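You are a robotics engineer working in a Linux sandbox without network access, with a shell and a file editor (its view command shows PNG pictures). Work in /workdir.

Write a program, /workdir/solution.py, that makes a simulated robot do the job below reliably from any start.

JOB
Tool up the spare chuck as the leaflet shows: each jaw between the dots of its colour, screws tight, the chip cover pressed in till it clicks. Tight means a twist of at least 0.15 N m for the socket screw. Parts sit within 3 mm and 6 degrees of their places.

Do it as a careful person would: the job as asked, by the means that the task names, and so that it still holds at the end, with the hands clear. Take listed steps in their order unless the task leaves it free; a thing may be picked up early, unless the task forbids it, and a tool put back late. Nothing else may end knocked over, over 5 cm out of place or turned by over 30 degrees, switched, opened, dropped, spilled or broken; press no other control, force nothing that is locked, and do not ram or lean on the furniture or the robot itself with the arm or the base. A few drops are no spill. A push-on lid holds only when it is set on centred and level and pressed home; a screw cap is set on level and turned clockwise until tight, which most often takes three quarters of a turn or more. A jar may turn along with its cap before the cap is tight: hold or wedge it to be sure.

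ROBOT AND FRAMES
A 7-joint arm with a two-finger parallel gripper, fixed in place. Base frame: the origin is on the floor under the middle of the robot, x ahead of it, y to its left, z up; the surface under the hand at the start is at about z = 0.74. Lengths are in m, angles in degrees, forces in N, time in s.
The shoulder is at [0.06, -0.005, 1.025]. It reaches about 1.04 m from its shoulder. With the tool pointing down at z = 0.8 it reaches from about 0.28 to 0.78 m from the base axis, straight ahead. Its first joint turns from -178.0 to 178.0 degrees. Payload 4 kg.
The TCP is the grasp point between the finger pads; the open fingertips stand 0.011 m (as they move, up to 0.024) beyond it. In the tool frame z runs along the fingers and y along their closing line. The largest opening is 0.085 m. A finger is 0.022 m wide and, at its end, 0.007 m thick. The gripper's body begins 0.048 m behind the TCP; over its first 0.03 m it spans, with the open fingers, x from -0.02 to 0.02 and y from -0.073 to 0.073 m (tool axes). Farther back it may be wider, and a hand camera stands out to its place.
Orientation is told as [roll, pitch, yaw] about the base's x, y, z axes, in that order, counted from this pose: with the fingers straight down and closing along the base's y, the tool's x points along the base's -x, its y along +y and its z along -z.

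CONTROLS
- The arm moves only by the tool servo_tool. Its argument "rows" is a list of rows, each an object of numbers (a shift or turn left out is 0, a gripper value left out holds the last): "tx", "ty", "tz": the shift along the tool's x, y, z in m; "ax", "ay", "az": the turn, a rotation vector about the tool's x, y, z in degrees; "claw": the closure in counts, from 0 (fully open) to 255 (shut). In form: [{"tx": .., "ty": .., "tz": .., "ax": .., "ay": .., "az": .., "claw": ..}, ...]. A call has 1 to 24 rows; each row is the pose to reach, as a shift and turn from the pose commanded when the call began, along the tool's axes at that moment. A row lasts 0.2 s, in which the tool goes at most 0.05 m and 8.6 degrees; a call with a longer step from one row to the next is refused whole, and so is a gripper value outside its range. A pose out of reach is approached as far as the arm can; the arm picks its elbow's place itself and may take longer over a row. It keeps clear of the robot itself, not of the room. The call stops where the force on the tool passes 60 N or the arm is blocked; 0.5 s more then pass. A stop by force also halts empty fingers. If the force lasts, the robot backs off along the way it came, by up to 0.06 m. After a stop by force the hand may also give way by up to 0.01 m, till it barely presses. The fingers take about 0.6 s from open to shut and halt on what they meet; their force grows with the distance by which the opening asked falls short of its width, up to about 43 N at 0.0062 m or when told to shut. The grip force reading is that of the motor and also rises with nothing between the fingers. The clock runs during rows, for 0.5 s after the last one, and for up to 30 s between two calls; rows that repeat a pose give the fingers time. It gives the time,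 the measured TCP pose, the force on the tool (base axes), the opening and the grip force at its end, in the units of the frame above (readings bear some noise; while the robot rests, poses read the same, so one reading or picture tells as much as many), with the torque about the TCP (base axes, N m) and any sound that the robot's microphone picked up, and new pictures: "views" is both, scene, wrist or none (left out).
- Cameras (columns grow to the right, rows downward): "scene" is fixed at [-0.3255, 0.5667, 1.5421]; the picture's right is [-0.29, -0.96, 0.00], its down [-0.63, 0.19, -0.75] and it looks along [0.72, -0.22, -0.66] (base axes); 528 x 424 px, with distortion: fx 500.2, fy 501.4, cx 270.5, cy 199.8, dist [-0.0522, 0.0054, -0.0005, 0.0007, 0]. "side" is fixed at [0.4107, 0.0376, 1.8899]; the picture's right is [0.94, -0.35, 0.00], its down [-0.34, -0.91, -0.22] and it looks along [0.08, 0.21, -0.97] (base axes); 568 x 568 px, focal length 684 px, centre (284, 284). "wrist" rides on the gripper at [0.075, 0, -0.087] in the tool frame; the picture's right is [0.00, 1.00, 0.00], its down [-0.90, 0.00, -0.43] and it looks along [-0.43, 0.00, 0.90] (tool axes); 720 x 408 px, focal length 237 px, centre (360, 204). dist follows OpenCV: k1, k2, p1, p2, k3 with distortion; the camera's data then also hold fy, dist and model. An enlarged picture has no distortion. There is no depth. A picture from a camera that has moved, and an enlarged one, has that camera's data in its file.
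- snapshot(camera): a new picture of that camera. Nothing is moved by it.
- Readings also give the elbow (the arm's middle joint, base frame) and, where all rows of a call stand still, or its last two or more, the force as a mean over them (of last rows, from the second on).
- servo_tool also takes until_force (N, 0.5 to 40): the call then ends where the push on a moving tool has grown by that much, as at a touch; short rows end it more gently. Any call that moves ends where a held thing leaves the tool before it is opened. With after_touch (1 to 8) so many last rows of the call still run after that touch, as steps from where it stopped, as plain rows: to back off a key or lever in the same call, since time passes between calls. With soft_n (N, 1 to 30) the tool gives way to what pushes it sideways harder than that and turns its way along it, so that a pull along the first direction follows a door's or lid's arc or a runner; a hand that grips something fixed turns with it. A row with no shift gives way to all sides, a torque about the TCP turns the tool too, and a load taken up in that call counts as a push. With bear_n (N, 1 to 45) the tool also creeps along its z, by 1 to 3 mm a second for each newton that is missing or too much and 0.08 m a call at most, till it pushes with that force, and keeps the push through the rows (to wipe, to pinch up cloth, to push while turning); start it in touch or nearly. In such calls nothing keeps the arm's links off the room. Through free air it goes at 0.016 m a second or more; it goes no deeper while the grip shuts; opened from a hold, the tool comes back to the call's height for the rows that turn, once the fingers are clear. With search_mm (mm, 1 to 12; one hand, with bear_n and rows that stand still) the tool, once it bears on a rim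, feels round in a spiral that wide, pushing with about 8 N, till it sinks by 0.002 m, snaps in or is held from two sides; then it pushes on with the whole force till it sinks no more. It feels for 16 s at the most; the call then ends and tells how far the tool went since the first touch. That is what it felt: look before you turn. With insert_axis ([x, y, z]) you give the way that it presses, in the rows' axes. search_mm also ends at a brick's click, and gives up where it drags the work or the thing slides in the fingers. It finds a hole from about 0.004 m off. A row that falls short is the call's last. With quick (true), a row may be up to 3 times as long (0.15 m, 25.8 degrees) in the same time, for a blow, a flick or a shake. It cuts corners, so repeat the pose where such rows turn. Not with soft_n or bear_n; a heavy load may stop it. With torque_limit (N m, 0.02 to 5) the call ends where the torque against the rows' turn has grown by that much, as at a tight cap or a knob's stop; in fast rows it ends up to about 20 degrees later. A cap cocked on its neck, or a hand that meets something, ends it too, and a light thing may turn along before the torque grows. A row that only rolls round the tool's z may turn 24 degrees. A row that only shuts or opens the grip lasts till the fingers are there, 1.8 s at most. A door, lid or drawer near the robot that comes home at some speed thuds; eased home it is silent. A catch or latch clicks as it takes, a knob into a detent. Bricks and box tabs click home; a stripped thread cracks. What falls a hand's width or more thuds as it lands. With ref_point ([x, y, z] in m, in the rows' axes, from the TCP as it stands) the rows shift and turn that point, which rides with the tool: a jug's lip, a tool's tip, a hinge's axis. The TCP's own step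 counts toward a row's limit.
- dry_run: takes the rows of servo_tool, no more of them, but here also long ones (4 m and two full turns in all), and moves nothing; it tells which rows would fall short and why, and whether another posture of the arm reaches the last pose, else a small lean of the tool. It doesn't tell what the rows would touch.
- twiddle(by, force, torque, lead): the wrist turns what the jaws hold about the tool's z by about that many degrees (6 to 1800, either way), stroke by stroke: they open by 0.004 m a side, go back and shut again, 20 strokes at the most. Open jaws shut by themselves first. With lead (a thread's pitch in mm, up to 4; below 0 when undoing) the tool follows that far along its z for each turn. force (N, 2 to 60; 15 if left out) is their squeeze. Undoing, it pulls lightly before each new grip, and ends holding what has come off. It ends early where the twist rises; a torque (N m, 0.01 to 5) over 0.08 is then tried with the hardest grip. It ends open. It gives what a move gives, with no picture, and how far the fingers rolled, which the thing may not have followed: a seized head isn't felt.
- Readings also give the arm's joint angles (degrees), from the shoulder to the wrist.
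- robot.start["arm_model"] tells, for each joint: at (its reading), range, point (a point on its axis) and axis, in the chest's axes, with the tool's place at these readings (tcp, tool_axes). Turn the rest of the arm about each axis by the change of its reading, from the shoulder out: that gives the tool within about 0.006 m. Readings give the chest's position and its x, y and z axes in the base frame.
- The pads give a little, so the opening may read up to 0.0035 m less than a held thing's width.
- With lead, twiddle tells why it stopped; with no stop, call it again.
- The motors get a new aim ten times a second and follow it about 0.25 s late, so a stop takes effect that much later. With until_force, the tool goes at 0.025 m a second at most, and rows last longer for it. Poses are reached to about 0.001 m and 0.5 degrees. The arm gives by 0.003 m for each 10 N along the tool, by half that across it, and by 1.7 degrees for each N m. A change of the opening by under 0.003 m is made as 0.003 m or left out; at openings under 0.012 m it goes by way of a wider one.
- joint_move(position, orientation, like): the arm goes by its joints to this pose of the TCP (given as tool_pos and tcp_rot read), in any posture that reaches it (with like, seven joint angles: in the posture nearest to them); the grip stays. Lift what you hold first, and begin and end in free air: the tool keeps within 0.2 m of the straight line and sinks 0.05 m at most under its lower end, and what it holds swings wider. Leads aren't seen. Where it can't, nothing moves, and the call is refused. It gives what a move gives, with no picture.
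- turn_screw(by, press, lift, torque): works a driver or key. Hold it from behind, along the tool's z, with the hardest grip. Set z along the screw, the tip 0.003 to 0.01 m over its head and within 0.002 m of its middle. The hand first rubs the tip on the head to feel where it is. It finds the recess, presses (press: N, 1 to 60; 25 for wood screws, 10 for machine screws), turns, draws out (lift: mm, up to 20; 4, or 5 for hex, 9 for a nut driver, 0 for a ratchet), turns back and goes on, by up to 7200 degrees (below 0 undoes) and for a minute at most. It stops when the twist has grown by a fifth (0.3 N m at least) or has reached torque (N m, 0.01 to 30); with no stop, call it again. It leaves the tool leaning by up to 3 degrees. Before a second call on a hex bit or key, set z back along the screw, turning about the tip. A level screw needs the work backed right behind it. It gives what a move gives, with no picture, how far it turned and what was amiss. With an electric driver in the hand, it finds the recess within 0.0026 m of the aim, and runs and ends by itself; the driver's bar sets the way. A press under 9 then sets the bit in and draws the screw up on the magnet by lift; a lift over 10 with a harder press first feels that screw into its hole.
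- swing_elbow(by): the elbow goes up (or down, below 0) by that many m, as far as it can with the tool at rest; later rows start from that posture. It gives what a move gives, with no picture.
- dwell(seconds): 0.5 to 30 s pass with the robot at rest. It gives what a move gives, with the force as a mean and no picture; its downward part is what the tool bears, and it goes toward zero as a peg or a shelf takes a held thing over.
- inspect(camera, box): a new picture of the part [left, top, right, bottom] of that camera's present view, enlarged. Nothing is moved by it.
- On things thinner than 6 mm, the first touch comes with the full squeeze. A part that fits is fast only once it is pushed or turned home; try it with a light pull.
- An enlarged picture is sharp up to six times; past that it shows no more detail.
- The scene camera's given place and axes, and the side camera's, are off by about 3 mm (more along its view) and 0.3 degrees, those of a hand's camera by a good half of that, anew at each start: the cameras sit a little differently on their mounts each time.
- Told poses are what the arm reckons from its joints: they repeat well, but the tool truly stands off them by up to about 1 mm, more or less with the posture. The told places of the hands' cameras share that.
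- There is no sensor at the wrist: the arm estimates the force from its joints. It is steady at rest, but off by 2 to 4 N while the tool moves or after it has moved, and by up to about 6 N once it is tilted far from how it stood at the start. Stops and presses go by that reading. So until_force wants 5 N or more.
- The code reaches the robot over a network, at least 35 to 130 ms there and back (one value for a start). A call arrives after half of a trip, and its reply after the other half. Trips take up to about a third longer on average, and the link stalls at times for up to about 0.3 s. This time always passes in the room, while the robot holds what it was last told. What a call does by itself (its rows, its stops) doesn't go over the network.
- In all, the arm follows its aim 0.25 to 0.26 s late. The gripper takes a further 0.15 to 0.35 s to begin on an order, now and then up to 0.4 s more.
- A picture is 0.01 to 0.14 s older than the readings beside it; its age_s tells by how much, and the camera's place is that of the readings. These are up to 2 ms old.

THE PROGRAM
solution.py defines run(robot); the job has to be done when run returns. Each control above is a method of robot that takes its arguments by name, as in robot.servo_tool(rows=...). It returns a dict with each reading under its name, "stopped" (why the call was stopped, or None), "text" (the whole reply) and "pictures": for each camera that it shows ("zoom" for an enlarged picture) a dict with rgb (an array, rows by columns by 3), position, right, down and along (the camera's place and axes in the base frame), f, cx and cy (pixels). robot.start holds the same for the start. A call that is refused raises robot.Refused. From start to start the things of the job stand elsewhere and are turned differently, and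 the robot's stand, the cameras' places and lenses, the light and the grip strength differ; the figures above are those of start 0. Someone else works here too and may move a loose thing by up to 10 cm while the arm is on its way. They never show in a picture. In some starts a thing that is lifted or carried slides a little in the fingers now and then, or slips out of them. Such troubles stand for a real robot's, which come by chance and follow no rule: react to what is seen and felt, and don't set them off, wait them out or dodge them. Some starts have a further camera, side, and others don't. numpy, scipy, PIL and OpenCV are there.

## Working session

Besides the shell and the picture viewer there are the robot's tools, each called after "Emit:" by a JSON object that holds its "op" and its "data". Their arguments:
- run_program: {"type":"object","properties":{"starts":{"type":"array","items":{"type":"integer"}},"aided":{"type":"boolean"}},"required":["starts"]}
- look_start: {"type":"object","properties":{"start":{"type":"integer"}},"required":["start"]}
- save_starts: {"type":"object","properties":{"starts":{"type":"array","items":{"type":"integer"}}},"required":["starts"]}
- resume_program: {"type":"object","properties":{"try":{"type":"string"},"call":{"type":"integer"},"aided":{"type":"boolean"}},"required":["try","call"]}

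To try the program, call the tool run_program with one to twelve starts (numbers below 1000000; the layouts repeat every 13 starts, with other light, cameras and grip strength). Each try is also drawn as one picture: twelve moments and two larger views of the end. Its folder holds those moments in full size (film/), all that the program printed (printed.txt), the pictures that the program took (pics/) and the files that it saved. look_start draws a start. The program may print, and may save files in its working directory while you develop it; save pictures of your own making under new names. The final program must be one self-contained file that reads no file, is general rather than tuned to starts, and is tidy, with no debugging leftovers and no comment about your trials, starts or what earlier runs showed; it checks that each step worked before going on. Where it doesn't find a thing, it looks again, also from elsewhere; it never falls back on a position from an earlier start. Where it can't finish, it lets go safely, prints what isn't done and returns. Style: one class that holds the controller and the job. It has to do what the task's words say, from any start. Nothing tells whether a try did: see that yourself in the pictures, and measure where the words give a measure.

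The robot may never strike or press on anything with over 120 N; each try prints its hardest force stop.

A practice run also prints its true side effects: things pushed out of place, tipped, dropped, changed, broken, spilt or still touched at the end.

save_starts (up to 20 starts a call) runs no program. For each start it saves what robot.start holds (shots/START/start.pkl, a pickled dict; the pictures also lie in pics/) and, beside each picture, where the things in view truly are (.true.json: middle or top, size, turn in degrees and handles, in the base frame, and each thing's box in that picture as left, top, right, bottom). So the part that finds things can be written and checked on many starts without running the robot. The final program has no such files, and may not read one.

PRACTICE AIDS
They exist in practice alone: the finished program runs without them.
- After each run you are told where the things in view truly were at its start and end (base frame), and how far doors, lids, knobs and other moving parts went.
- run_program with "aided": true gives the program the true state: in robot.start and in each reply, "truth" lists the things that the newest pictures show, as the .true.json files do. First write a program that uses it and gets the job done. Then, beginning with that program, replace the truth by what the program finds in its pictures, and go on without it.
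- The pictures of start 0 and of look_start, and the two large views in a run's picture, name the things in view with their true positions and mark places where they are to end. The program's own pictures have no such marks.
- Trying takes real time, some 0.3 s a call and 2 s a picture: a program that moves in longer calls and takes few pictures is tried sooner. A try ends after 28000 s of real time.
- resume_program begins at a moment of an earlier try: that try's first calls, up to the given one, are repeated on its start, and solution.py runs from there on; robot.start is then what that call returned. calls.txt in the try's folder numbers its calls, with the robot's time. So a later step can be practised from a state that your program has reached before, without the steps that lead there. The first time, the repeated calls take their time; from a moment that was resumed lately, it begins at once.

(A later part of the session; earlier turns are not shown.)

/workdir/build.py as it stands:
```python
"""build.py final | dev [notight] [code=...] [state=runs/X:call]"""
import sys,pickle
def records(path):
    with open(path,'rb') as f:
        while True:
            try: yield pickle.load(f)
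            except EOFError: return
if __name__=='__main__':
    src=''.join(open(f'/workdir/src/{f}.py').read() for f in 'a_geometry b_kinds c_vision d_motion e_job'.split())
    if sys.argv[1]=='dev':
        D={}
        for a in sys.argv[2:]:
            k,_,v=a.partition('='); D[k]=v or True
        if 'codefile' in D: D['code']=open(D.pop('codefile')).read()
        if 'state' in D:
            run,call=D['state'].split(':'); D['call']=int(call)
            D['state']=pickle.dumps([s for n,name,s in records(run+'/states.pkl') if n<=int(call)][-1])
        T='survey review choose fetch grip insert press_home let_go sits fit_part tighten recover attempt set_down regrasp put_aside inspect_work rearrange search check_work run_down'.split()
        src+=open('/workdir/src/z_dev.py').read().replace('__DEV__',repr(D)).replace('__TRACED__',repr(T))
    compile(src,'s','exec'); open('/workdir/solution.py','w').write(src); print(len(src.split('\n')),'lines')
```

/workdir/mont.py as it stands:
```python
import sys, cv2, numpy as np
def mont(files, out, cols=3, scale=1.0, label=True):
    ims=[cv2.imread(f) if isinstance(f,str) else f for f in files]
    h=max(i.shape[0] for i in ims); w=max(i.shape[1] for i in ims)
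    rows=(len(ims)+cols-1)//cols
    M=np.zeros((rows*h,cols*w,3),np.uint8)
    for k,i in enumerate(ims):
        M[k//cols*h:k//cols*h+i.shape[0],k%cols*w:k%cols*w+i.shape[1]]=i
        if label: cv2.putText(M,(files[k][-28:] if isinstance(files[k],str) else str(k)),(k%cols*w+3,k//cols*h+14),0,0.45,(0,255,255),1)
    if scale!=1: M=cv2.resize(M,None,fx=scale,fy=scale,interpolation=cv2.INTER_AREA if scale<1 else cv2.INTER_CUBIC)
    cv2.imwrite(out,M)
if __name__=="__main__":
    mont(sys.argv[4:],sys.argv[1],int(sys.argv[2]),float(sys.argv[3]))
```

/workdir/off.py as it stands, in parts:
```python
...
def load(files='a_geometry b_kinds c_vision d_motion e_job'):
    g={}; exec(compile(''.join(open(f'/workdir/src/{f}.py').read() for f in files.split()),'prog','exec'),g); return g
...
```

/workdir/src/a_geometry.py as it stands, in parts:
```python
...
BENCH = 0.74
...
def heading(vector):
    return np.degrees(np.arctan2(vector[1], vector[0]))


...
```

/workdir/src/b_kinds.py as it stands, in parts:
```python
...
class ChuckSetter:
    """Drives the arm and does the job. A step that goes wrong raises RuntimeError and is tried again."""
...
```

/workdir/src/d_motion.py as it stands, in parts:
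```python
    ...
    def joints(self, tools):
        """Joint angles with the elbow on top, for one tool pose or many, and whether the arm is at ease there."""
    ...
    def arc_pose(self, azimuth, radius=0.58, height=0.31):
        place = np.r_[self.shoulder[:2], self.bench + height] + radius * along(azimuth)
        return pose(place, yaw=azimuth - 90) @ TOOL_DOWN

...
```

```bash
cd /workdir; python3 - <<'EOF'
from off import *
import glob
for st in (2,0,1,8):
    S=pickle.load(open(f'shots/{st}/start.pkl','rb'))
    class R: start=S
    s=ChuckSetter(R); sc=S['pictures']['scene']
    w=sc["position"] + sc["along"] * (BENCH - sc["position"][2]) / sc["along"][2]
    az=heading(w-s.shoulder)+np.arange(-48,49,16); az=az[::-1] if heading(s.tool[:3,3])>az.mean() else az
    print(st,sc['position'],w,az,s.arc_pose(az[0])[:3,3],s.joints(s.arc_pose(az[0])),S['joint angles'])
EOF
head -3 runs/007_start106/calls.txt | cut -c1-300; grep -h "fit sits" runs/013_*/out.txt | awk '{print $5,$7}' | sort | awk '{a[$1]=a[$1]" "$2} END{for(k in a) print k,a[k]}'; python3 mont.py pics/m.png 2 1 shots/2/pics/*scene*.png shots/2/pics/*wrist*.png
```

```text
2 [ 0.327 -0.372  1.422] [0.302 0.504 0.74 ] [112.775  96.775  80.775  64.775  48.775  32.775  16.775] [-0.159  0.536  1.05 ] (array([[112.775,  39.162,   0.   ,  49.294,   0.   ,  91.544,  90.   ]]), array([ True])) [98.5, 9.7, -0.2, 90.4, 0.0, 79.8, 81.4]
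0 [-0.326  0.567  1.542] [0.559 0.303 0.74 ] [-16.238  -0.238  15.762  31.762  47.762  63.762  79.762] [ 0.617 -0.168  1.05 ] (array([[-16.238,  39.159,  -0.   ,  49.291,   0.   ,  91.55 ,  90.   ]]), array([ True])) [0.4, 17.0, -35.6, 88.7, 10.0, 77.5, 143.1]
1 [ 0.234 -0.778  1.644] [ 0.486 -0.169  0.74 ] [-69.031 -53.031 -37.031 -21.031  -5.031  10.969  26.969] [ 0.264 -0.545  1.05 ] (array([[-69.031,  39.163,  -0.   ,  49.258,   0.   ,  91.579,  90.   ]]), array([ True])) [-43.4, 14.0, 2.4, 81.1, -0.6, 85.0, -134.2]
8 [0.34  0.469 1.918] [ 0.614 -0.225  0.74 ] [-69.582 -53.582 -37.582 -21.582  -5.582  10.418  26.418] [ 0.262 -0.549  1.05 ] (array([[-69.582,  39.161,  -0.   ,  49.277,   0.   ,  91.562,  90.   ]]), array([ True])) [-9.6, 13.4, 30.8, 79.0, -6.8, 89.4, -140.3]
1 3.1 s servo_tool
2 4.7 s servo_tool
3 4.9 s inspect
KEY  0.46 0.48 0.53 0.60 0.61 0.61 0.62 0.62 0.64 0.66 0.67 0.67 0.67 0.67 0.68 0.69 0.70 0.70 0.71 0.71 0.72 0.73 0.74 0.76 0.78 0.80 0.81 0.81 0.82 0.82 0.83 0.88
JAW  0.37 0.38 0.42 0.43 0.45 0.46 0.46 0.49 0.49 0.50 0.50 0.51 0.51 0.52 0.52 0.52 0.52 0.55 0.55 0.56 0.56 0.56 0.57 0.58 0.62 0.63
SCREW  0.33 0.39 0.42 0.45 0.48 0.49 0.49 0.50 0.51 0.51 0.53 0.53 0.53 0.55 0.56 0.58 0.59 0.64
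COVER  0.52 0.56 0.58 0.59 0.60 0.62 0.63 0.63 0.63 0.64 0.64
POST  0.55 0.60 0.62 0.62 0.70 0.77
```

View /workdir/pics/m.png

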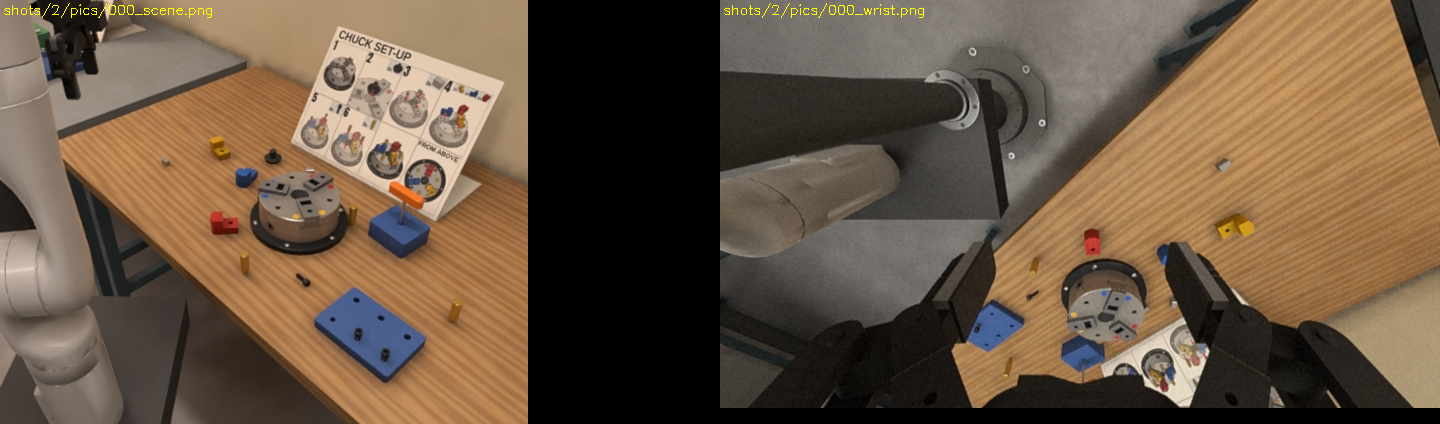

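```bash
cd /workdir && ls && wc -l src/*.py && cat src/a_geometry.py src/b_kinds.py
```

```text
base.py
build.py
colstat.py
ed.py
exp1.py
fails.py
fit0.py
meas.py
mont.py
o1.txt
o2.txt
off.py
pics
runs
seg.sh
shots
solution.py
src
start0
t1.py
t10.py
t11.py
t2.py
t3.py
t4.py
t5.py
t6.py
t7.py
t8.py
t9.py
truth.py
  185 src/a_geometry.py
   91 src/b_kinds.py
  358 src/c_vision.py
  237 src/d_motion.py
  405 src/e_job.py
  161 src/z_dev.py
 1437 total
"""Tools up the spare chuck: chip cover, jaw keys, top jaws, screws and stop posts.

Things are found with the wrist camera, by colour and by fitting the edges of their shapes.
Poses are 4 x 4 matrices in metres; shapes are written down in millimetres; angles are degrees.
"""
from itertools import permutations, product
from types import SimpleNamespace as Record

import cv2
import numpy as np
from numpy.linalg import inv, norm
from scipy.spatial import ConvexHull
from scipy.spatial.transform import Rotation

MM = 0.001
BENCH = 0.74
UP = np.array([0.0, 0.0, 1.0])


# ---------------------------------------------------------------- poses

def pose(at=(0, 0, 0), roll=0, pitch=0, yaw=0):
    matrix = np.eye(4)
    matrix[:3, :3] = Rotation.from_euler("xyz", (roll, pitch, yaw), degrees=True).as_matrix()
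    matrix[:3, 3] = at
    return matrix


def twisted(shift, turn):
    """The pose of a shift and a rotation vector."""
    matrix = np.eye(4)
    matrix[:3, :3] = Rotation.from_rotvec(turn, degrees=True).as_matrix()
    matrix[:3, 3] = shift
    return matrix


def turn_of(matrix):
    return Rotation.from_matrix(matrix[:3, :3]).as_rotvec(degrees=True)


def shifted(matrix, shift):
    moved = matrix.copy()
    moved[:3, 3] += shift
    return moved


def apply(matrix, points):
    return np.asarray(points) @ matrix[:3, :3].T + matrix[:3, 3]


def heading(vector):
    return np.degrees(np.arctan2(vector[1], vector[0]))


def along(angle):
    return np.array([np.cos(np.radians(angle)), np.sin(np.radians(angle)), 0.0])


def wrapped(angle):
    return (angle + 180) % 360 - 180


def lean(matrix):
    """The angle between a frame's z axis and the vertical."""
    return np.degrees(np.arccos(min(1.0, abs(matrix[2, 2]))))


# ---------------------------------------------------------------- shapes

def circle(radius, x=0, y=0, sides=24):
    angles = np.arange(sides) * 2 * np.pi / sides
    return np.c_[np.cos(angles), np.sin(angles)] * radius / np.cos(np.pi / sides) ** 0.7 + (x, y)


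def oblong(x0, x1, half):
    return np.array([(x0, -half), (x1, -half), (x1, half), (x0, half)], float)


def ring(outline, z):
    return np.c_[outline, np.full(len(outline), z)]


def prism(outline, z0, z1, chamfer=0):
    """The corners of an upright prism over a convex, anticlockwise outline."""
    sides = np.roll(outline, -1, 0) - outline
    after = sides[:, ::-1] * (-1, 1) / norm(sides, axis=1)[:, None]
    before = np.roll(after, 1, 0)
    inner = outline + chamfer * (before + after) / (1 + (before * after).sum(1))[:, None]
    return np.vstack([ring(inner, z0), ring(outline, z0 + chamfer),
                      ring(outline, z1 - chamfer), ring(inner, z1)])


def shape(solids, marks=(), spacing=2.0):
    """A union of convex solids with flat marks on upward faces: its planes and points along its edges."""
    hulls = [ConvexHull(solid * MM) for solid in solids]
    planes = [np.unique(hull.equations.round(7), axis=0) for hull in hulls]
    edges = [(a * MM, b * MM, UP, UP, -1) for mark in marks for a, b in zip(mark, np.roll(mark, 1, 0))]
    for index, hull in enumerate(hulls):
        for face, (corners, neighbours) in enumerate(zip(hull.simplices, hull.neighbors)):
            for opposite, other in enumerate(neighbours):
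                left, right = hull.equations[[face, other], :3]
                if other > face and left @ right < 0.9999:
                    edges.append((*hull.points[np.delete(corners, opposite)], left, right, index))
    rows = []
    for a, b, left, right, index in edges:
        length = norm(b - a)
        count = max(1, round(length / (spacing * MM)))
        if length > 0.7 * MM and (length > 1.5 * MM or left @ right < 0.9 or index < 0):
            rows += [np.r_[a + (b - a) * (k + 0.5) / count, (b - a) / length, left, right, index]
                     for k in range(count)]
    rows = np.array(rows)
    for index, faces in enumerate(planes):
        height = rows[:, :3] @ faces[:, :3].T + faces[:, 3]
        buried = (height.max(1) < 1e-5) & ((height > -1e-5).sum(1) < 2)
        rows = rows[~(buried & (rows[:, 12] >= 0) & (rows[:, 12] != index))]
    corners = [hull.points[hull.vertices] for hull in hulls]
    every = np.vstack(corners)
    centre = (every.min(0) + every.max(0)) / 2
    return Record(points=rows[:, :3], tangents=rows[:, 3:6], left=rows[:, 6:9], right=rows[:, 9:12],
                  crease=((rows[:, 6:9] * rows[:, 9:12]).sum(1) < 0.9) | (rows[:, 12] < 0),
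                  planes=planes, corners=corners, every=every, middle=centre,
                  radius=norm(every - centre, axis=1).max())


def distance(form, points):
    """How far points (in the shape's frame) lie outside a shape; below zero inside it."""
    return np.min([(points @ faces[:, :3].T + faces[:, 3]).max(1) for faces in form.planes], axis=0)


def hidden(form, eye, points, margin):
    """Which points the shape, grown by the margin, hides from the eye (all in the shape's frame)."""
    result = np.zeros(len(points), bool)
    for faces in form.planes:
        start = faces[:, :3] @ eye + faces[:, 3] - margin
        rate = (points - eye) @ faces[:, :3].T
        when = -start / np.where(np.abs(rate) < 1e-12, 1e-12, rate)
        enter = np.where(rate < 0, when, 0).max(1)
        result |= enter < np.where(rate >= 0, when, 1).min(1).clip(max=1)
    return result


def resting(form, roll=0, pitch=0):
    """The pose of a shape that rests, so turned, on the plane z = 0 with its middle over the origin."""
    turned = pose(roll=roll, pitch=pitch)
    x, y, _ = apply(turned, form.middle)
    return shifted(turned, (-x, -y, -apply(turned, form.every)[:, 2].min()))


def middle(part):
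    return apply(part.at, part.form.middle)


def chuck_shape():
    solids = [prism(circle(100, sides=48), -70, -58), prism(circle(79.5, sides=48), -60, 0, 1)]
    marks = [ring(circle(18.9), 0)]
    for angle in (0, 120, 240):
        station = pose(yaw=angle)
        solids.append(apply(station, prism(oblong(24, 81.8, 15), -8, 10)))
        marks += [apply(station, mark) for mark in (
            ring(oblong(32.9, 47.1, 11), 10), ring(circle(4.7, 66, 0, 12), 10),
            ring(circle(6.5, 64, 25, 16), 0), ring(circle(6.5, 64, -25, 16), 0),
            ring(circle(5.7, *60 * along(60)[:2], 16), 0))]
    return shape(solids, marks, spacing=4)


def jaw_shape():
    def outline(back):
        return np.array([(-40, -5), (-35, -15), (back, -15), (back, 15), (-35, 15), (-40, 5)])
    return shape([prism(outline(14), 0, 18, 0.7), prism(outline(-16), 0, 36, 0.7)], [ring(circle(5.1, sides=16), 18)])


HOLDER_HOLES = [(x, y) for x in (-52, 0, 52) for y in (-30, 30)]
CHUCK = chuck_shape()
HOLDER = shape([prism(oblong(-75, 75, 52), 0, 20)], [ring(circle(5.3, x, y, 10), 20) for x, y in HOLDER_HOLES], 5)
HEX_KEY = shape([prism(oblong(-45, 45, 40), 0, 40), prism(circle(3.5, sides=6), 40, 102),
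                 prism(circle(38, sides=12), 102, 120)], spacing=5)  # with room for the handle at any turn
LEAFLET = shape([np.array([(x, y, z) for x in (-210, 210) for y, z in ((0, 0), (134, 265), (193, 0))], float)],
                spacing=10)
COVER = shape([prism(circle(18, sides=32), 0, 8), prism(circle(21, sides=32), 7.2, 10.5, 0.8),
               prism(circle(8), 8, 30, 1.4)])
KEY = shape([prism(oblong(-6, 6, 10), 0, 16, 0.95)], spacing=1.5)
JAW = jaw_shape()
SCREW = shape([prism(circle(3.7, sides=16), 0, 27, 1.2), prism(circle(6.5), 25, 33, 0.4)],
              [ring(circle(3.6, sides=12), 33)])
POST = shape([prism(circle(5), 0, 14, 0.8), prism(circle(8), 12, 51, 1)])

# A kind of part: its shape and colour; the turns (roll, pitch) in which it can rest, the usual one first;
# the turns that leave it the same; its seat at a station of the chuck; how far it slides in (mm);
# and its grips: the axis pinched (None: any across z), the width, the spot and how far the tips pass it (mm).
ANY_YAW = [(0, 0, yaw) for yaw in range(0, 360, 15)]
JAW_TRAITS = dict(
    form=JAW, rests=((0, 0), (90, 0), (-90, 0), (0, 90), (180, 0), (180, 31)), same=[(0, 0, 0)],
    seat=pose((0.066, 0, 0.01)), stroke=9,
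    grips=((1, 30, (-22, 0, 22), (11, 6)), (0, 24, (-28, 0, 29), (7, 3)), (0, 54, (-13, 0, 10), (5, 1)),
           (1, 30, (-8, 0, 9), (6, 2))))
KEY_GRIPS = ([(axis, width, (0, 0, z), (3.5, 1.5)) for z in (12, 4, 8) for axis, width in ((1, 20), (0, 12))]
             + [(1, 20, (x, 0, z), (3, 1.5)) for x in (-4, 4) for z in (2, 14)]
             + [(0, 12, (0, y, z), (3, 1.5)) for y in (-8, 8) for z in (2, 14)])
KINDS = {
    "chip cover": Record(form=COVER, colour="dark", rests=((0, 0), (180, 0), (0, 125)), same=ANY_YAW,
                         seat=pose((0, 0, -0.008)), stroke=8, grips=((None, 16, (0, 0, 23), (7, 3, 0)),)),
    "jaw key": Record(form=KEY, colour="grey", rests=((0, 0), (90, 0), (0, 90)),
                      same=list(product((0, 180), (0,), (0, 180))), seat=pose((0.04, 0, 0.003)), stroke=7,
                      grips=KEY_GRIPS),
    "red jaw": Record(colour="red", **JAW_TRAITS),
    "blue jaw": Record(colour="blue", **JAW_TRAITS),
    "yellow jaw": Record(colour="yellow", **JAW_TRAITS),
    "screw": Record(form=SCREW, colour="dark", rests=((0, 83), (180, 0)), same=ANY_YAW,
                    seat=pose((0.066, 0, 0.0095)), stroke=18.5, grips=((None, 14, (0, 0, 29), (6, 3, 0.5, -1.5)),)),
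    "stop post": Record(form=POST, colour="yellow", rests=((0, 0), (0, 90), (180, 0)), same=ANY_YAW,
                        seat=pose((0.03, 0.052, -0.012)), stroke=12,
                        grips=((None, 16, (0, 0, 38), (10, 4, 0, -2)),)),
}
TILTS = (0, 7, -7, 14, -14, 22, -22, 32, -32, 42, -42, 52, -52, 62, -62)
TIGHT = 0.15  # N m
WOOD = np.array([0.28, -0.38, 4.75])  # the bench's colour: log of red / green, of blue / green and of green


# ---------------------------------------------------------------- the hand

FULL_OPENING = 0.0851
TOOL_DOWN = pose(pitch=180)
CAMERA_MOUNT = pose((0.075, 0, -0.087), pitch=-25.5) @ pose(yaw=90)
CAMERA_FOCAL, CAMERA_SIZE = 237.0, np.array([720, 408])


def fingertip(opening):
    """How far the fingertips stand beyond the TCP at this opening."""
    return 0.011 + 0.93 * (np.sqrt(0.057 ** 2 - (opening / 2 - 0.005) ** 2) - 0.043)


def claw(opening):
    return int(np.clip(round(255 * (1 - opening / FULL_OPENING)), 0, 255))


def hand_boxes(opening, tip=None):
    """The hand as boxes (low corner, high corner) in the tool frame; the first six are the fingers."""
    y, z = opening / 2 / MM, (tip or fingertip(opening)) / MM
    finger = [((-11, y, z - 38), (11, y + 7, z)), ((-11, y + 7, z - 45), (11, y + 14, z - 7)),
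              ((-19, y, z - 60), (19, y + 33, z - 37))]
    mirrored = [((lo[0], -hi[1], lo[2]), (hi[0], -lo[1], hi[2])) for lo, hi in finger]
    body = [((-20, -73, -110), (20, 73, z - 60)), ((-54, -42, -127), (40, 42, -78)),
            ((0, -46, -175), (98, 46, -80)), ((-48, -48, -380), (48, 48, -120))]
    return np.array(finger + mirrored + body) * MM


def box_corners(boxes):
    picks = np.indices((2, 2, 2)).reshape(3, -1).T
    return boxes[:, picks, np.arange(3)]


def finger_shape(opening):
    """The fingers, as far as needed to tell what they hide."""
    boxes = hand_boxes(opening)[:6]
    planes = [np.vstack([np.c_[-np.eye(3), lo], np.c_[np.eye(3), -hi]]) for lo, hi in boxes]
    return Record(planes=planes, corners=list(box_corners(boxes)), middle=np.zeros(3), radius=0.1)


class ChuckSetter:
    """Drives the arm and does the job. A step that goes wrong raises RuntimeError and is tried again."""

    def __init__(self, robot):
        self.robot = robot
        self.reply = self.tool = None
        self.read(robot.start)
        model = robot.start["arm_model"]
        shoulder, elbow, wrist = np.array(model["point"])[[1, 3, 5]]
        self.shoulder = shoulder @ np.array(robot.start["chest axes"]) + robot.start["chest position"]
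        self.links = norm(elbow - shoulder), norm(wrist - elbow), norm(model["tcp"] - wrist)
        self.mount = CAMERA_MOUNT
        self.wood = WOOD
        self.bench = BENCH
        self.chuck = self.stations = None
        self.fixtures, self.spots, self.fitted, self.loose = [], [], [], []
        self.held = None
        self.failed = []  # tool poses from which a pick did not work
```

```bash
cd /workdir && cat src/c_vision.py
```

```text
    # ------------------------------------------------------------ pictures

    def develop(self, picture, tool, opening):
        """A picture with the hand's pose, prepared for finding edges and colours."""
        rgb = picture["rgb"].astype(np.float32)
        red, green, blue = cv2.split(np.log(cv2.GaussianBlur(rgb, (0, 0), 0.8) + 6))
        tone = np.dstack([red - green, blue - green, green])
        sample = tone[::4, ::4]
        woody = (np.abs(sample[..., :2] - WOOD[:2]) < (0.14, 0.2)).all(2)
        if woody.mean() > 0.2:
            self.wood = np.median(sample[woody], axis=0)
        u, v, light = cv2.split((tone - self.wood).astype(np.float32))
        neutral = (v > 0.2) & (v < 0.5) & (u < -0.08)
        colours = {
            "red": (u > 0.3) & (u + v > 0.28),
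            "orange": (u > 0.27) & (u + v < 0.28),
            "blue": (v > 0.5) & (u < -0.3),
            "yellow": ((v < -0.24) & (u < 0.27)) | ((u + 0.5 * v < -0.15) & (v < 0.24) & (light > 0.2)),
            "dark": (neutral & (light < -0.1)) | ((light < -1.0) & (np.abs(v - 0.2) < 0.35) & (u < 0.25)),
            "grey": neutral & (light > -0.25),
            "wood": (np.abs(u + 0.4 * v) < 0.08) & (np.abs(v) < 0.19) & (light > -0.9),
            "paper": (v > 0.12) & (u < -0.1) & (light > 0.2),
        }
        return Record(tool=tool, fingers=(finger_shape(opening), tool), colours=colours, focal=picture["f"],
                      centre=np.array([picture["cx"], picture["cy"]]) - 0.5, size=np.array(rgb.shape[1::-1]),
                      soft=cv2.GaussianBlur(np.sqrt(rgb), (0, 0), 0.9))

    def eye(self, view):
        return (view.tool @ self.mount)[:3, 3]

    def project(self, view, points):
        local = apply(inv(view.tool @ self.mount), points)
        return local[..., :2] / np.maximum(local[..., 2:], 0.01) * view.focal + view.centre

    def locate(self, view, pixel, height):
        """The point at this height that a pixel shows."""
        camera = view.tool @ self.mount
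        ray = camera[:3, :3] @ np.r_[(pixel - view.centre) / view.focal, 1]
        return camera[:3, 3] + ray * (height - camera[2, 3]) / min(ray[2], -0.05)

    def in_sight(self, view, points, blockers=()):
        """Which points lie in the picture, with neither a finger nor one of the blockers in front."""
        pixels = self.project(view, points)
        seen = ((pixels > 3) & (pixels < view.size - 4)).all(1)
        eye = self.eye(view)
        for form, at in (view.fingers, *blockers):
            back = inv(at)
            seen[seen] = ~hidden(form, apply(back, eye), apply(back, points[seen]), 0.7 * MM)
        return seen

    def silhouette(self, view, things, grow=0):
        """The mask of the pixels that some placed shapes cover."""
        mask = np.zeros(view.size[::-1], np.uint8)
        for form, at in things:
            for corners in form.corners:
                pixels = self.project(view, apply(at, corners)).clip(-9000, 9000)
                hull = cv2.convexHull(pixels.round().astype(np.int32))
                cv2.fillConvexPoly(mask, hull, 1)
                if grow:
                    cv2.polylines(mask, [hull], True, 1, 2 * grow)
        return mask > 0

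    # ------------------------------------------------------------ fitting shapes to edges

    def outline(self, view, form, at, blockers=()):
        """Points on the visible edges of a placed shape, and the edges' directions."""
        eye = apply(inv(at), self.eye(view))
        sight = eye - form.points
        left, right = (sight * form.left).sum(1) > 0, (sight * form.right).sum(1) > 0
        keep = (left != right) | (left & form.crease)
        keep[keep] = ~hidden(form, eye, form.points[keep], -0.15 * MM)
        keep[keep] = self.in_sight(view, apply(at, form.points[keep]), blockers)
        return apply(at, form.points[keep]), form.tangents[keep] @ at[:3, :3].T

    def probe(self, view, form, at, axes, blockers):
        """Edge pixels, their normals, and how they move with the shape (6) and the camera mount (6)."""
        points, tangents = self.outline(view, form, at, blockers)
        pixels = self.project(view, points)
        runs = self.project(view, points + 1e-4 * tangents) - pixels
        normals = runs[:, ::-1] * (1, -1) / np.maximum(norm(runs, axis=1), 1e-9)[:, None]
        slope = np.stack([((self.project(view, points + 1e-5 * axis) - pixels) * normals).sum(1) / 1e-5
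                          for axis in np.eye(3)], 1)
        columns = []
        for frame, sign in ((axes, 1), (view.tool @ self.mount, -1)):
            moment = np.radians(np.cross(points - frame[:3, 3], slope))
            columns += [sign * slope @ frame[:3, :3], sign * moment @ frame[:3, :3]]
        return pixels, normals, np.hstack(columns)

    @staticmethod
    def contrast(view, pixels, normals, offsets):
        """The picture's contrast across each edge, at these offsets along its normal."""
        step = offsets[1] - offsets[0]
        offsets = np.r_[offsets[0] - step, offsets, offsets[-1] + step]
        line = pixels[:, None] + offsets[:, None] * normals[:, None]
        side = normals[:, None, ::-1] * (1.2, -1.2)
        values = sum(cv2.remap(view.soft, (line + k * side).astype(np.float32), None, cv2.INTER_LINEAR,
                               borderMode=cv2.BORDER_REPLICATE) for k in (-1, 0, 1)) / 3
        return norm(values[:, 2:] - values[:, :-2], axis=2)

    def fit(self, views, form, guess, slack, axes=None, blockers=(), calibrate=False):
        """Moves a shape until its edges lie on those of the pictures.

        slack tells how unsure the guess is, along (mm) and about (degrees) the axes, which are upright
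        and through the shape's middle unless given. Returns the pose and the share of its edges found.
        """
        axes = pose(apply(guess, form.middle)) if axes is None else axes
        mount_slack = (2, 2, 2, 0.3, 0.3, 0.3) if calibrate else (0,) * 6
        sigma = np.r_[slack, mount_slack] * np.tile(np.repeat((MM, 1), 3), 2)
        mount, state, share = self.mount, np.zeros(12), 0.0
        at = guess
        for scale, span in ((1, 0), (0.3, 0), (0, 3), (0, 2), (0, 1.5)):
            probes = [(view, *self.probe(view, form, at, axes, blockers)) for view in views]
            probes = [probe for probe in probes if len(probe[1])]
            if sum(len(probe[1]) for probe in probes) < 12:
                break
            slopes = np.vstack([probe[3] for probe in probes]) * sigma
            span = span or np.clip(2.5 * scale * np.sqrt((slopes ** 2).sum(1).mean()), 3, 80)
            offsets = np.linspace(-span, span, 2 * int(min(2 * span, 24)) + 1)
            strength = np.vstack([self.contrast(*probe[:3], offsets) for probe in probes])
            if scale:
                state += self.vote(slopes, offsets, strength, scale, state)
            else:
                change, share = self.adjust(slopes, offsets, strength, state)
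                state += change
            move = state * sigma
            at = axes @ twisted(move[:3], move[3:6]) @ inv(axes) @ guess
            self.mount = mount @ twisted(move[6:9], move[9:])
        return at, share

    @staticmethod
    def vote(slopes, offsets, strength, scale, state):
        """Of many trial moves, the one that brings the most edge points onto contrast."""
        some = slice(None, None, 1 + len(slopes) // 300)
        merit = cv2.GaussianBlur((strength / (strength + 0.6))[some], (9, 1), 1.5)
        merit = np.pad(merit, ((0, 0), (1, 1)), constant_values=np.median(merit))
        trials = np.random.default_rng(0).normal(size=(1200, 12)) * np.linspace(0, 1.3 * scale, 1200)[:, None] ** 0.5
        trials *= (scale / 1.3) ** 0.5 * slopes.any(0)
        index = np.rint((slopes[some] @ trials.T - offsets[0]) / (offsets[1] - offsets[0])).astype(int)
        score = np.take_along_axis(merit, index.clip(-1, len(offsets)) + 1, 1).mean(0)
        return trials[np.argmax(score - 0.003 * ((trials + state) ** 2).sum(1))]

    @staticmethod
    def adjust(slopes, offsets, strength, state):
        """The least-squares move onto the nearest contrast peaks, and the share of points that fit it."""
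        rows = np.arange(len(slopes))
        peak = np.argmax((strength * np.exp(-0.5 * (offsets / offsets[-1]) ** 2))[:, 1:-1], 1) + 1
        before, top, after = (strength[rows, peak + k] for k in (-1, 0, 1))
        found = (top > 0.1) & (top >= before) & (top >= after)
        error = offsets[peak] + 0.25 * ((before - after) / np.minimum(before - 2 * top + after, -1e-6)).clip(-1, 1)
        change = np.zeros(12)
        for _ in range(4):
            weight = found * top / (top + 0.2) / (1 + ((error - slopes @ change) / (0.3 * offsets[-1])) ** 2)
            weighted = slopes.T * weight * 0.3
            change = np.linalg.solve(weighted @ slopes + np.eye(12), weighted @ error - state)
        return change, np.mean(found & (np.abs(error - slopes @ change) < 1))

    # ------------------------------------------------------------ finding the fixed things

    @staticmethod
    def blobs(mask):
        """Area, centre and box (left, top, width, height) of each patch in a mask."""
        _, _, stats, centres = cv2.connectedComponentsWithStats(mask.astype(np.uint8), connectivity=4)
        return [(stat[4], centre, stat[:4]) for stat, centre in zip(stats[1:], centres[1:]) if stat[4] >= 12]

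    def dot_pairs(self, view):
        """For each pair of like dots: its colour, and the chuck's centre and station angle that it suggests."""
        pairs = []
        for colour in ("red", "blue", "yellow"):
            dots = []
            for area, pixel, _ in self.blobs(view.colours[colour]):
                dot = self.locate(view, pixel, self.bench + 0.07)
                if 0.005 < np.sqrt(area) * norm(dot - self.eye(view)) / view.focal < 0.018:
                    dots.append(dot)
            for first, second in permutations(dots, 2):
                if abs(norm(second - first) - 0.05) < 0.004:
                    angle = heading(second - first) - 90
                    pairs.append((colour, (first + second) / 2 - 0.064 * along(angle), angle))
        return pairs

    def spot_chuck(self, views):
        """The chuck's pose and the angle of each colour's station on it, or None."""
        pairs = [pair for view in views for pair in self.dot_pairs(view)]
        for _, centre, angle in pairs:
            stations = {colour: 120 * round(wrapped(turn - angle) / 120) for colour, other, turn in pairs
                        if norm(other - centre) < 0.015 and abs(wrapped(3 * (turn - angle))) < 25}
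            if len(set(stations.values())) == 3:
                at, share = self.fit(views, CHUCK, pose(centre, yaw=angle), (4, 4, 0, 0, 0, 3))
                if share > 0.15:
                    return at, stations
        return None

    def chart(self, views, colour, height):
        """Outlines of the patches of the plane at this height that most pictures show in this colour."""
        steps = np.arange(-0.55, 0.55, 0.003)
        cells = np.dstack([*np.meshgrid(steps, steps), np.zeros((len(steps),) * 2)]) + (*self.chuck[:2, 3], height)
        total, seen = np.zeros((2, *cells.shape[:2]))
        for view in views:
            layer = view.colours[colour].astype(np.uint8)
            layer[self.silhouette(view, [(CHUCK, self.chuck)], 3)] = 0
            layer[self.silhouette(view, [view.fingers], 3) | view.colours["orange"]] = 2
            value = cv2.remap(layer, self.project(view, cells).astype(np.float32), None, cv2.INTER_NEAREST,
                              borderValue=2)
            total += value == 1
            seen += value < 2
        mask = cv2.morphologyEx((total > 0.6 * seen).astype(np.uint8), cv2.MORPH_OPEN, np.ones((2, 2)))
        contours = cv2.findContours(mask, cv2.RETR_EXTERNAL, cv2.CHAIN_APPROX_NONE)[0]
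        return [cells[line[:, 0, 1], line[:, 0, 0], :2].astype(np.float32) for line in contours if len(line) > 50]

    def best_fit(self, views, form, guesses, slack):
        """The best fit from several guesses, as a list that is empty if there is no fair one."""
        fits = [self.fit(views, form, guess, slack, blockers=[(CHUCK, self.chuck)]) for guess in guesses]
        return [(form, at) for at, share in sorted(fits, key=lambda fit: -fit[1])[:1] if share > 0.1]

    def find_fixtures(self, views):
        """The parts holder, the hex key in its holder and the leaflet, as placed shapes."""
        fixtures = []
        for form, height, size in ((HOLDER, 0.02, (0.104, 0.15)), (HEX_KEY, 0.04, (0.08, 0.09))):
            guesses = []
            for patch in self.chart(views, "blue", self.bench + height):
                centre, sides, angle = cv2.minAreaRect(patch)
                if np.abs(np.sort(sides) - size).max() < 0.03:
                    guesses += [pose((*centre, self.bench), yaw=angle + turn) for turn in (0, 90)]
            fixtures += self.best_fit(views, form, guesses, (5, 5, 0, 0, 0, 4))
        patches = [patch for patch in self.chart(views, "paper", self.bench) if norm(np.ptp(patch, axis=0)) > 0.1]
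        guesses = []
        if patches:
            hull = cv2.convexHull(np.vstack(patches))
            hull = cv2.approxPolyDP(hull, 0.008, True)[:, 0].astype(float)
            for first, second in zip(hull, np.roll(hull, 1, 0)):
                yaw = heading(second - first) + 180
                if norm(second - first) > 0.15 and apply(inv(pose((*first, 0), yaw=yaw)), self.chuck[:3, 3])[1] < 0:
                    guesses += [pose((*end, self.bench), yaw=yaw) @ pose((side * 0.21, 0, 0))
                                for end, side in ((first, -1), (second, 1))]
        return fixtures + self.best_fit(views, LEAFLET, guesses, (8, 4, 0, 0, 0, 2))

    def find_spots(self, views):
        """Points on the open bench, within easy reach, where a part may be set down."""
        disc = np.vstack([ring(circle(radius, sides=12), 0) for radius in (15, 30, 50)]) * MM
        spots, centre = [], heading(self.chuck[:3, 3] - self.shoulder)
        for radius, turn in product((0.42, 0.47, 0.52, 0.57, 0.62), range(-60, 61, 5)):
            spot = np.r_[self.shoulder[:2], self.bench] + radius * along(centre + turn)
            bare = np.zeros(len(disc), bool)
            for view in views:
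                seen = self.in_sight(view, spot + disc)
                columns, rows = self.project(view, spot + disc[seen]).round().astype(int).T
                bare[seen] |= view.colours["wood"][rows, columns]
            if bare.all():
                spots.append(spot)
        return spots

    # ------------------------------------------------------------ finding the parts

    def placings(self, view, kind, signed, box, floor, rest):
        """Where in the box a part so resting covers a mask best: one placing, and one turned well away from it."""
        form, half = KINDS[kind].form, 22
        rested = resting(form, *rest)
        pixel = box[:2] + (box[2:] - 1) / 2
        height = floor + apply(rested, form.middle)[2]
        spot = self.locate(view, pixel, height)
        reach = np.ptp(self.project(view, spot + form.radius * np.vstack([np.eye(3), -np.eye(3)])), axis=0).max() / 2
        scale = min(1.5, 16 / reach)
        size = (box[2:] * scale / 2).astype(int) + half + 4
        patch = cv2.warpAffine(signed, np.c_[np.eye(2) * scale, size - pixel * scale], tuple(2 * size + 1))
        solids = [apply(rested, corners) for corners in form.corners]
        if form is KEY:  # its sides mirror the bench: only the upper face is grey
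            solids = [corners[corners[:, 2] > corners[:, 2].max() - MM] for corners in solids]
        results = []
        for yaw in range(0, 1 if KINDS[kind].same is ANY_YAW and lean(rested) < 1 else 180 if form is KEY else 360, 15):
            at = pose((*spot[:2], floor), yaw=yaw)
            inside = np.zeros((2 * half + 1,) * 2, np.uint8)
            for corners in solids:
                pixels = (self.project(view, apply(at, corners)) - pixel) * scale + half
                cv2.fillConvexPoly(inside, cv2.convexHull(np.rint(pixels * 16).astype(np.int32)), 1, shift=4)
            rim = cv2.dilate(inside, np.ones((5, 5))) - inside
            kernel = (inside / inside.sum() - rim / rim.sum()).astype(np.float32) / 2
            _, match, _, corner = cv2.minMaxLoc(cv2.matchTemplate(patch, kernel, cv2.TM_CCORR))
            results.append((match, yaw, at, pixel + (np.array(corner) + half - size) / scale))
        results.sort(key=lambda result: -result[0])
        others = [result for result in results if abs(wrapped(result[1] - results[0][1])) > 60]
        return [Record(kind=kind, form=form, match=match, usual=rest in KINDS[kind].rests[:1],
                       at=shifted(at @ rested, self.locate(view, centre, height) - spot))
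                for match, _, at, centre in results[:1] + others[:1]]

    def holder_holes(self):
        """The bottoms of the parts holder's holes."""
        return [apply(at, (x * MM, y * MM, 0.006)) for form, at in self.fixtures if form is HOLDER
                for x, y in HOLDER_HOLES]

    def holder_hole(self, point, within):
        return next((hole for hole in self.holder_holes() if norm((hole - point)[:2]) < within), None)

    def explain(self, view, colour, signed, box, blockers):
        """The part that explains a patch of colour best, or None."""
        hole = self.holder_hole(self.locate(view, box[:2] + box[2:] / 2, self.bench + 0.035), 0.012)
        if colour == "dark" and hole is not None:
            options = self.placings(view, "screw", signed, box, hole[2], (0, 0))
            for option in options:
                option.at, option.match = pose(hole), option.match + 0.2
        else:
            options = [option for kind, traits in KINDS.items() if traits.colour == colour for rest in traits.rests
                       for option in self.placings(view, kind, signed, box, self.bench, rest)]
        options.sort(key=lambda option: -option.match - 0.1 * option.usual)
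        parts = [option for option in options[:5] if option.match > max(0.5, options[0].match - 0.15)
                 and self.confirm(view, option, blockers)]
        return max(parts, key=lambda part: part.score, default=None)

    def confirm(self, view, part, blockers):
        """Fits a supposed part to the picture's edges and scores it; false if it cannot be there."""
        points = apply(part.at, part.form.points[::4])
        depth = min(distance(form, apply(inv(at), points)).min() for form, at in blockers)
        if depth < -0.005 and self.holder_hole(part.at[:3, 3], 0.001) is None:
            return False
        if self.in_sight(view, points, blockers).mean() < 0.45:
            return False
        part.at, part.share = self.fit([view], part.form, part.at, (1.5, 1.5, 0, 0, 0, 5), blockers=blockers)
        part.score = part.match + part.share + 0.12 * part.usual
        return part.share > 0.2 and part.score > 1.0

    def detect(self, view):
        """All loose parts that a picture shows."""
        blockers = self.obstacles(loose=False)
        covered = self.silhouette(view, [view.fingers, *(thing for thing in blockers if thing[0] is not HOLDER)], 2)
        holder = self.silhouette(view, [thing for thing in blockers if thing[0] is HOLDER], 3)
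        drab = ((view.colours["dark"] | view.colours["grey"]) & ~covered).astype(np.uint8)
        _, labels, stats, centres = cv2.connectedComponentsWithStats(drab, connectivity=4)
        floor = np.array([self.patch_width(view, stat[4], centre) > 0.07 for stat, centre in zip(stats, centres)])
        floor = cv2.dilate(floor[labels] * drab, np.ones((5, 5))) > 0
        ground = view.colours["wood"] | (view.colours["blue"] & holder)
        parts = []
        for colour in ("red", "blue", "yellow", "dark", "grey"):
            mask = view.colours[colour]
            masked = mask & (covered | floor | (holder & (colour == "blue")))
            if colour == "grey":
                masked |= mask & self.silhouette(view, [(part.form, part.at) for part in parts], 2)
            tried = set()
            while True:
                signed = np.where(mask, ~masked, -1.0 * ground).astype(np.float32)
                boxes = [box for area, pixel, box in self.blobs(mask & ~masked)
                         if 0.007 < self.patch_width(view, area, pixel) < 0.08 and tuple(box) not in tried]
                tried |= {tuple(box) for box in boxes}
                fresh = [part for box in boxes if (part := self.explain(view, colour, signed, box, blockers))]
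                if not fresh:
                    break
                masked |= self.silhouette(view, [(part.form, part.at) for part in fresh], 3) & mask
                parts += fresh
        return [part for part in parts if norm(part.at[:2, 3] - self.shoulder[:2]) < 1.0]

    def patch_width(self, view, area, pixel):
        """The side of the square, on the bench, that covers as many pixels."""
        spot = self.locate(view, pixel, self.bench + 0.015)
        return np.sqrt(area) * apply(inv(view.tool @ self.mount), spot)[2] / view.focal

    def obstacles(self, loose=True, but=None):
        """The placed shapes on the bench."""
        parts = self.fitted + (self.loose if loose else [])
        fixed = [] if self.chuck is None else [(CHUCK, self.chuck), *self.fixtures]
        return fixed + [(part.form, part.at) for part in parts if part is not but]
```

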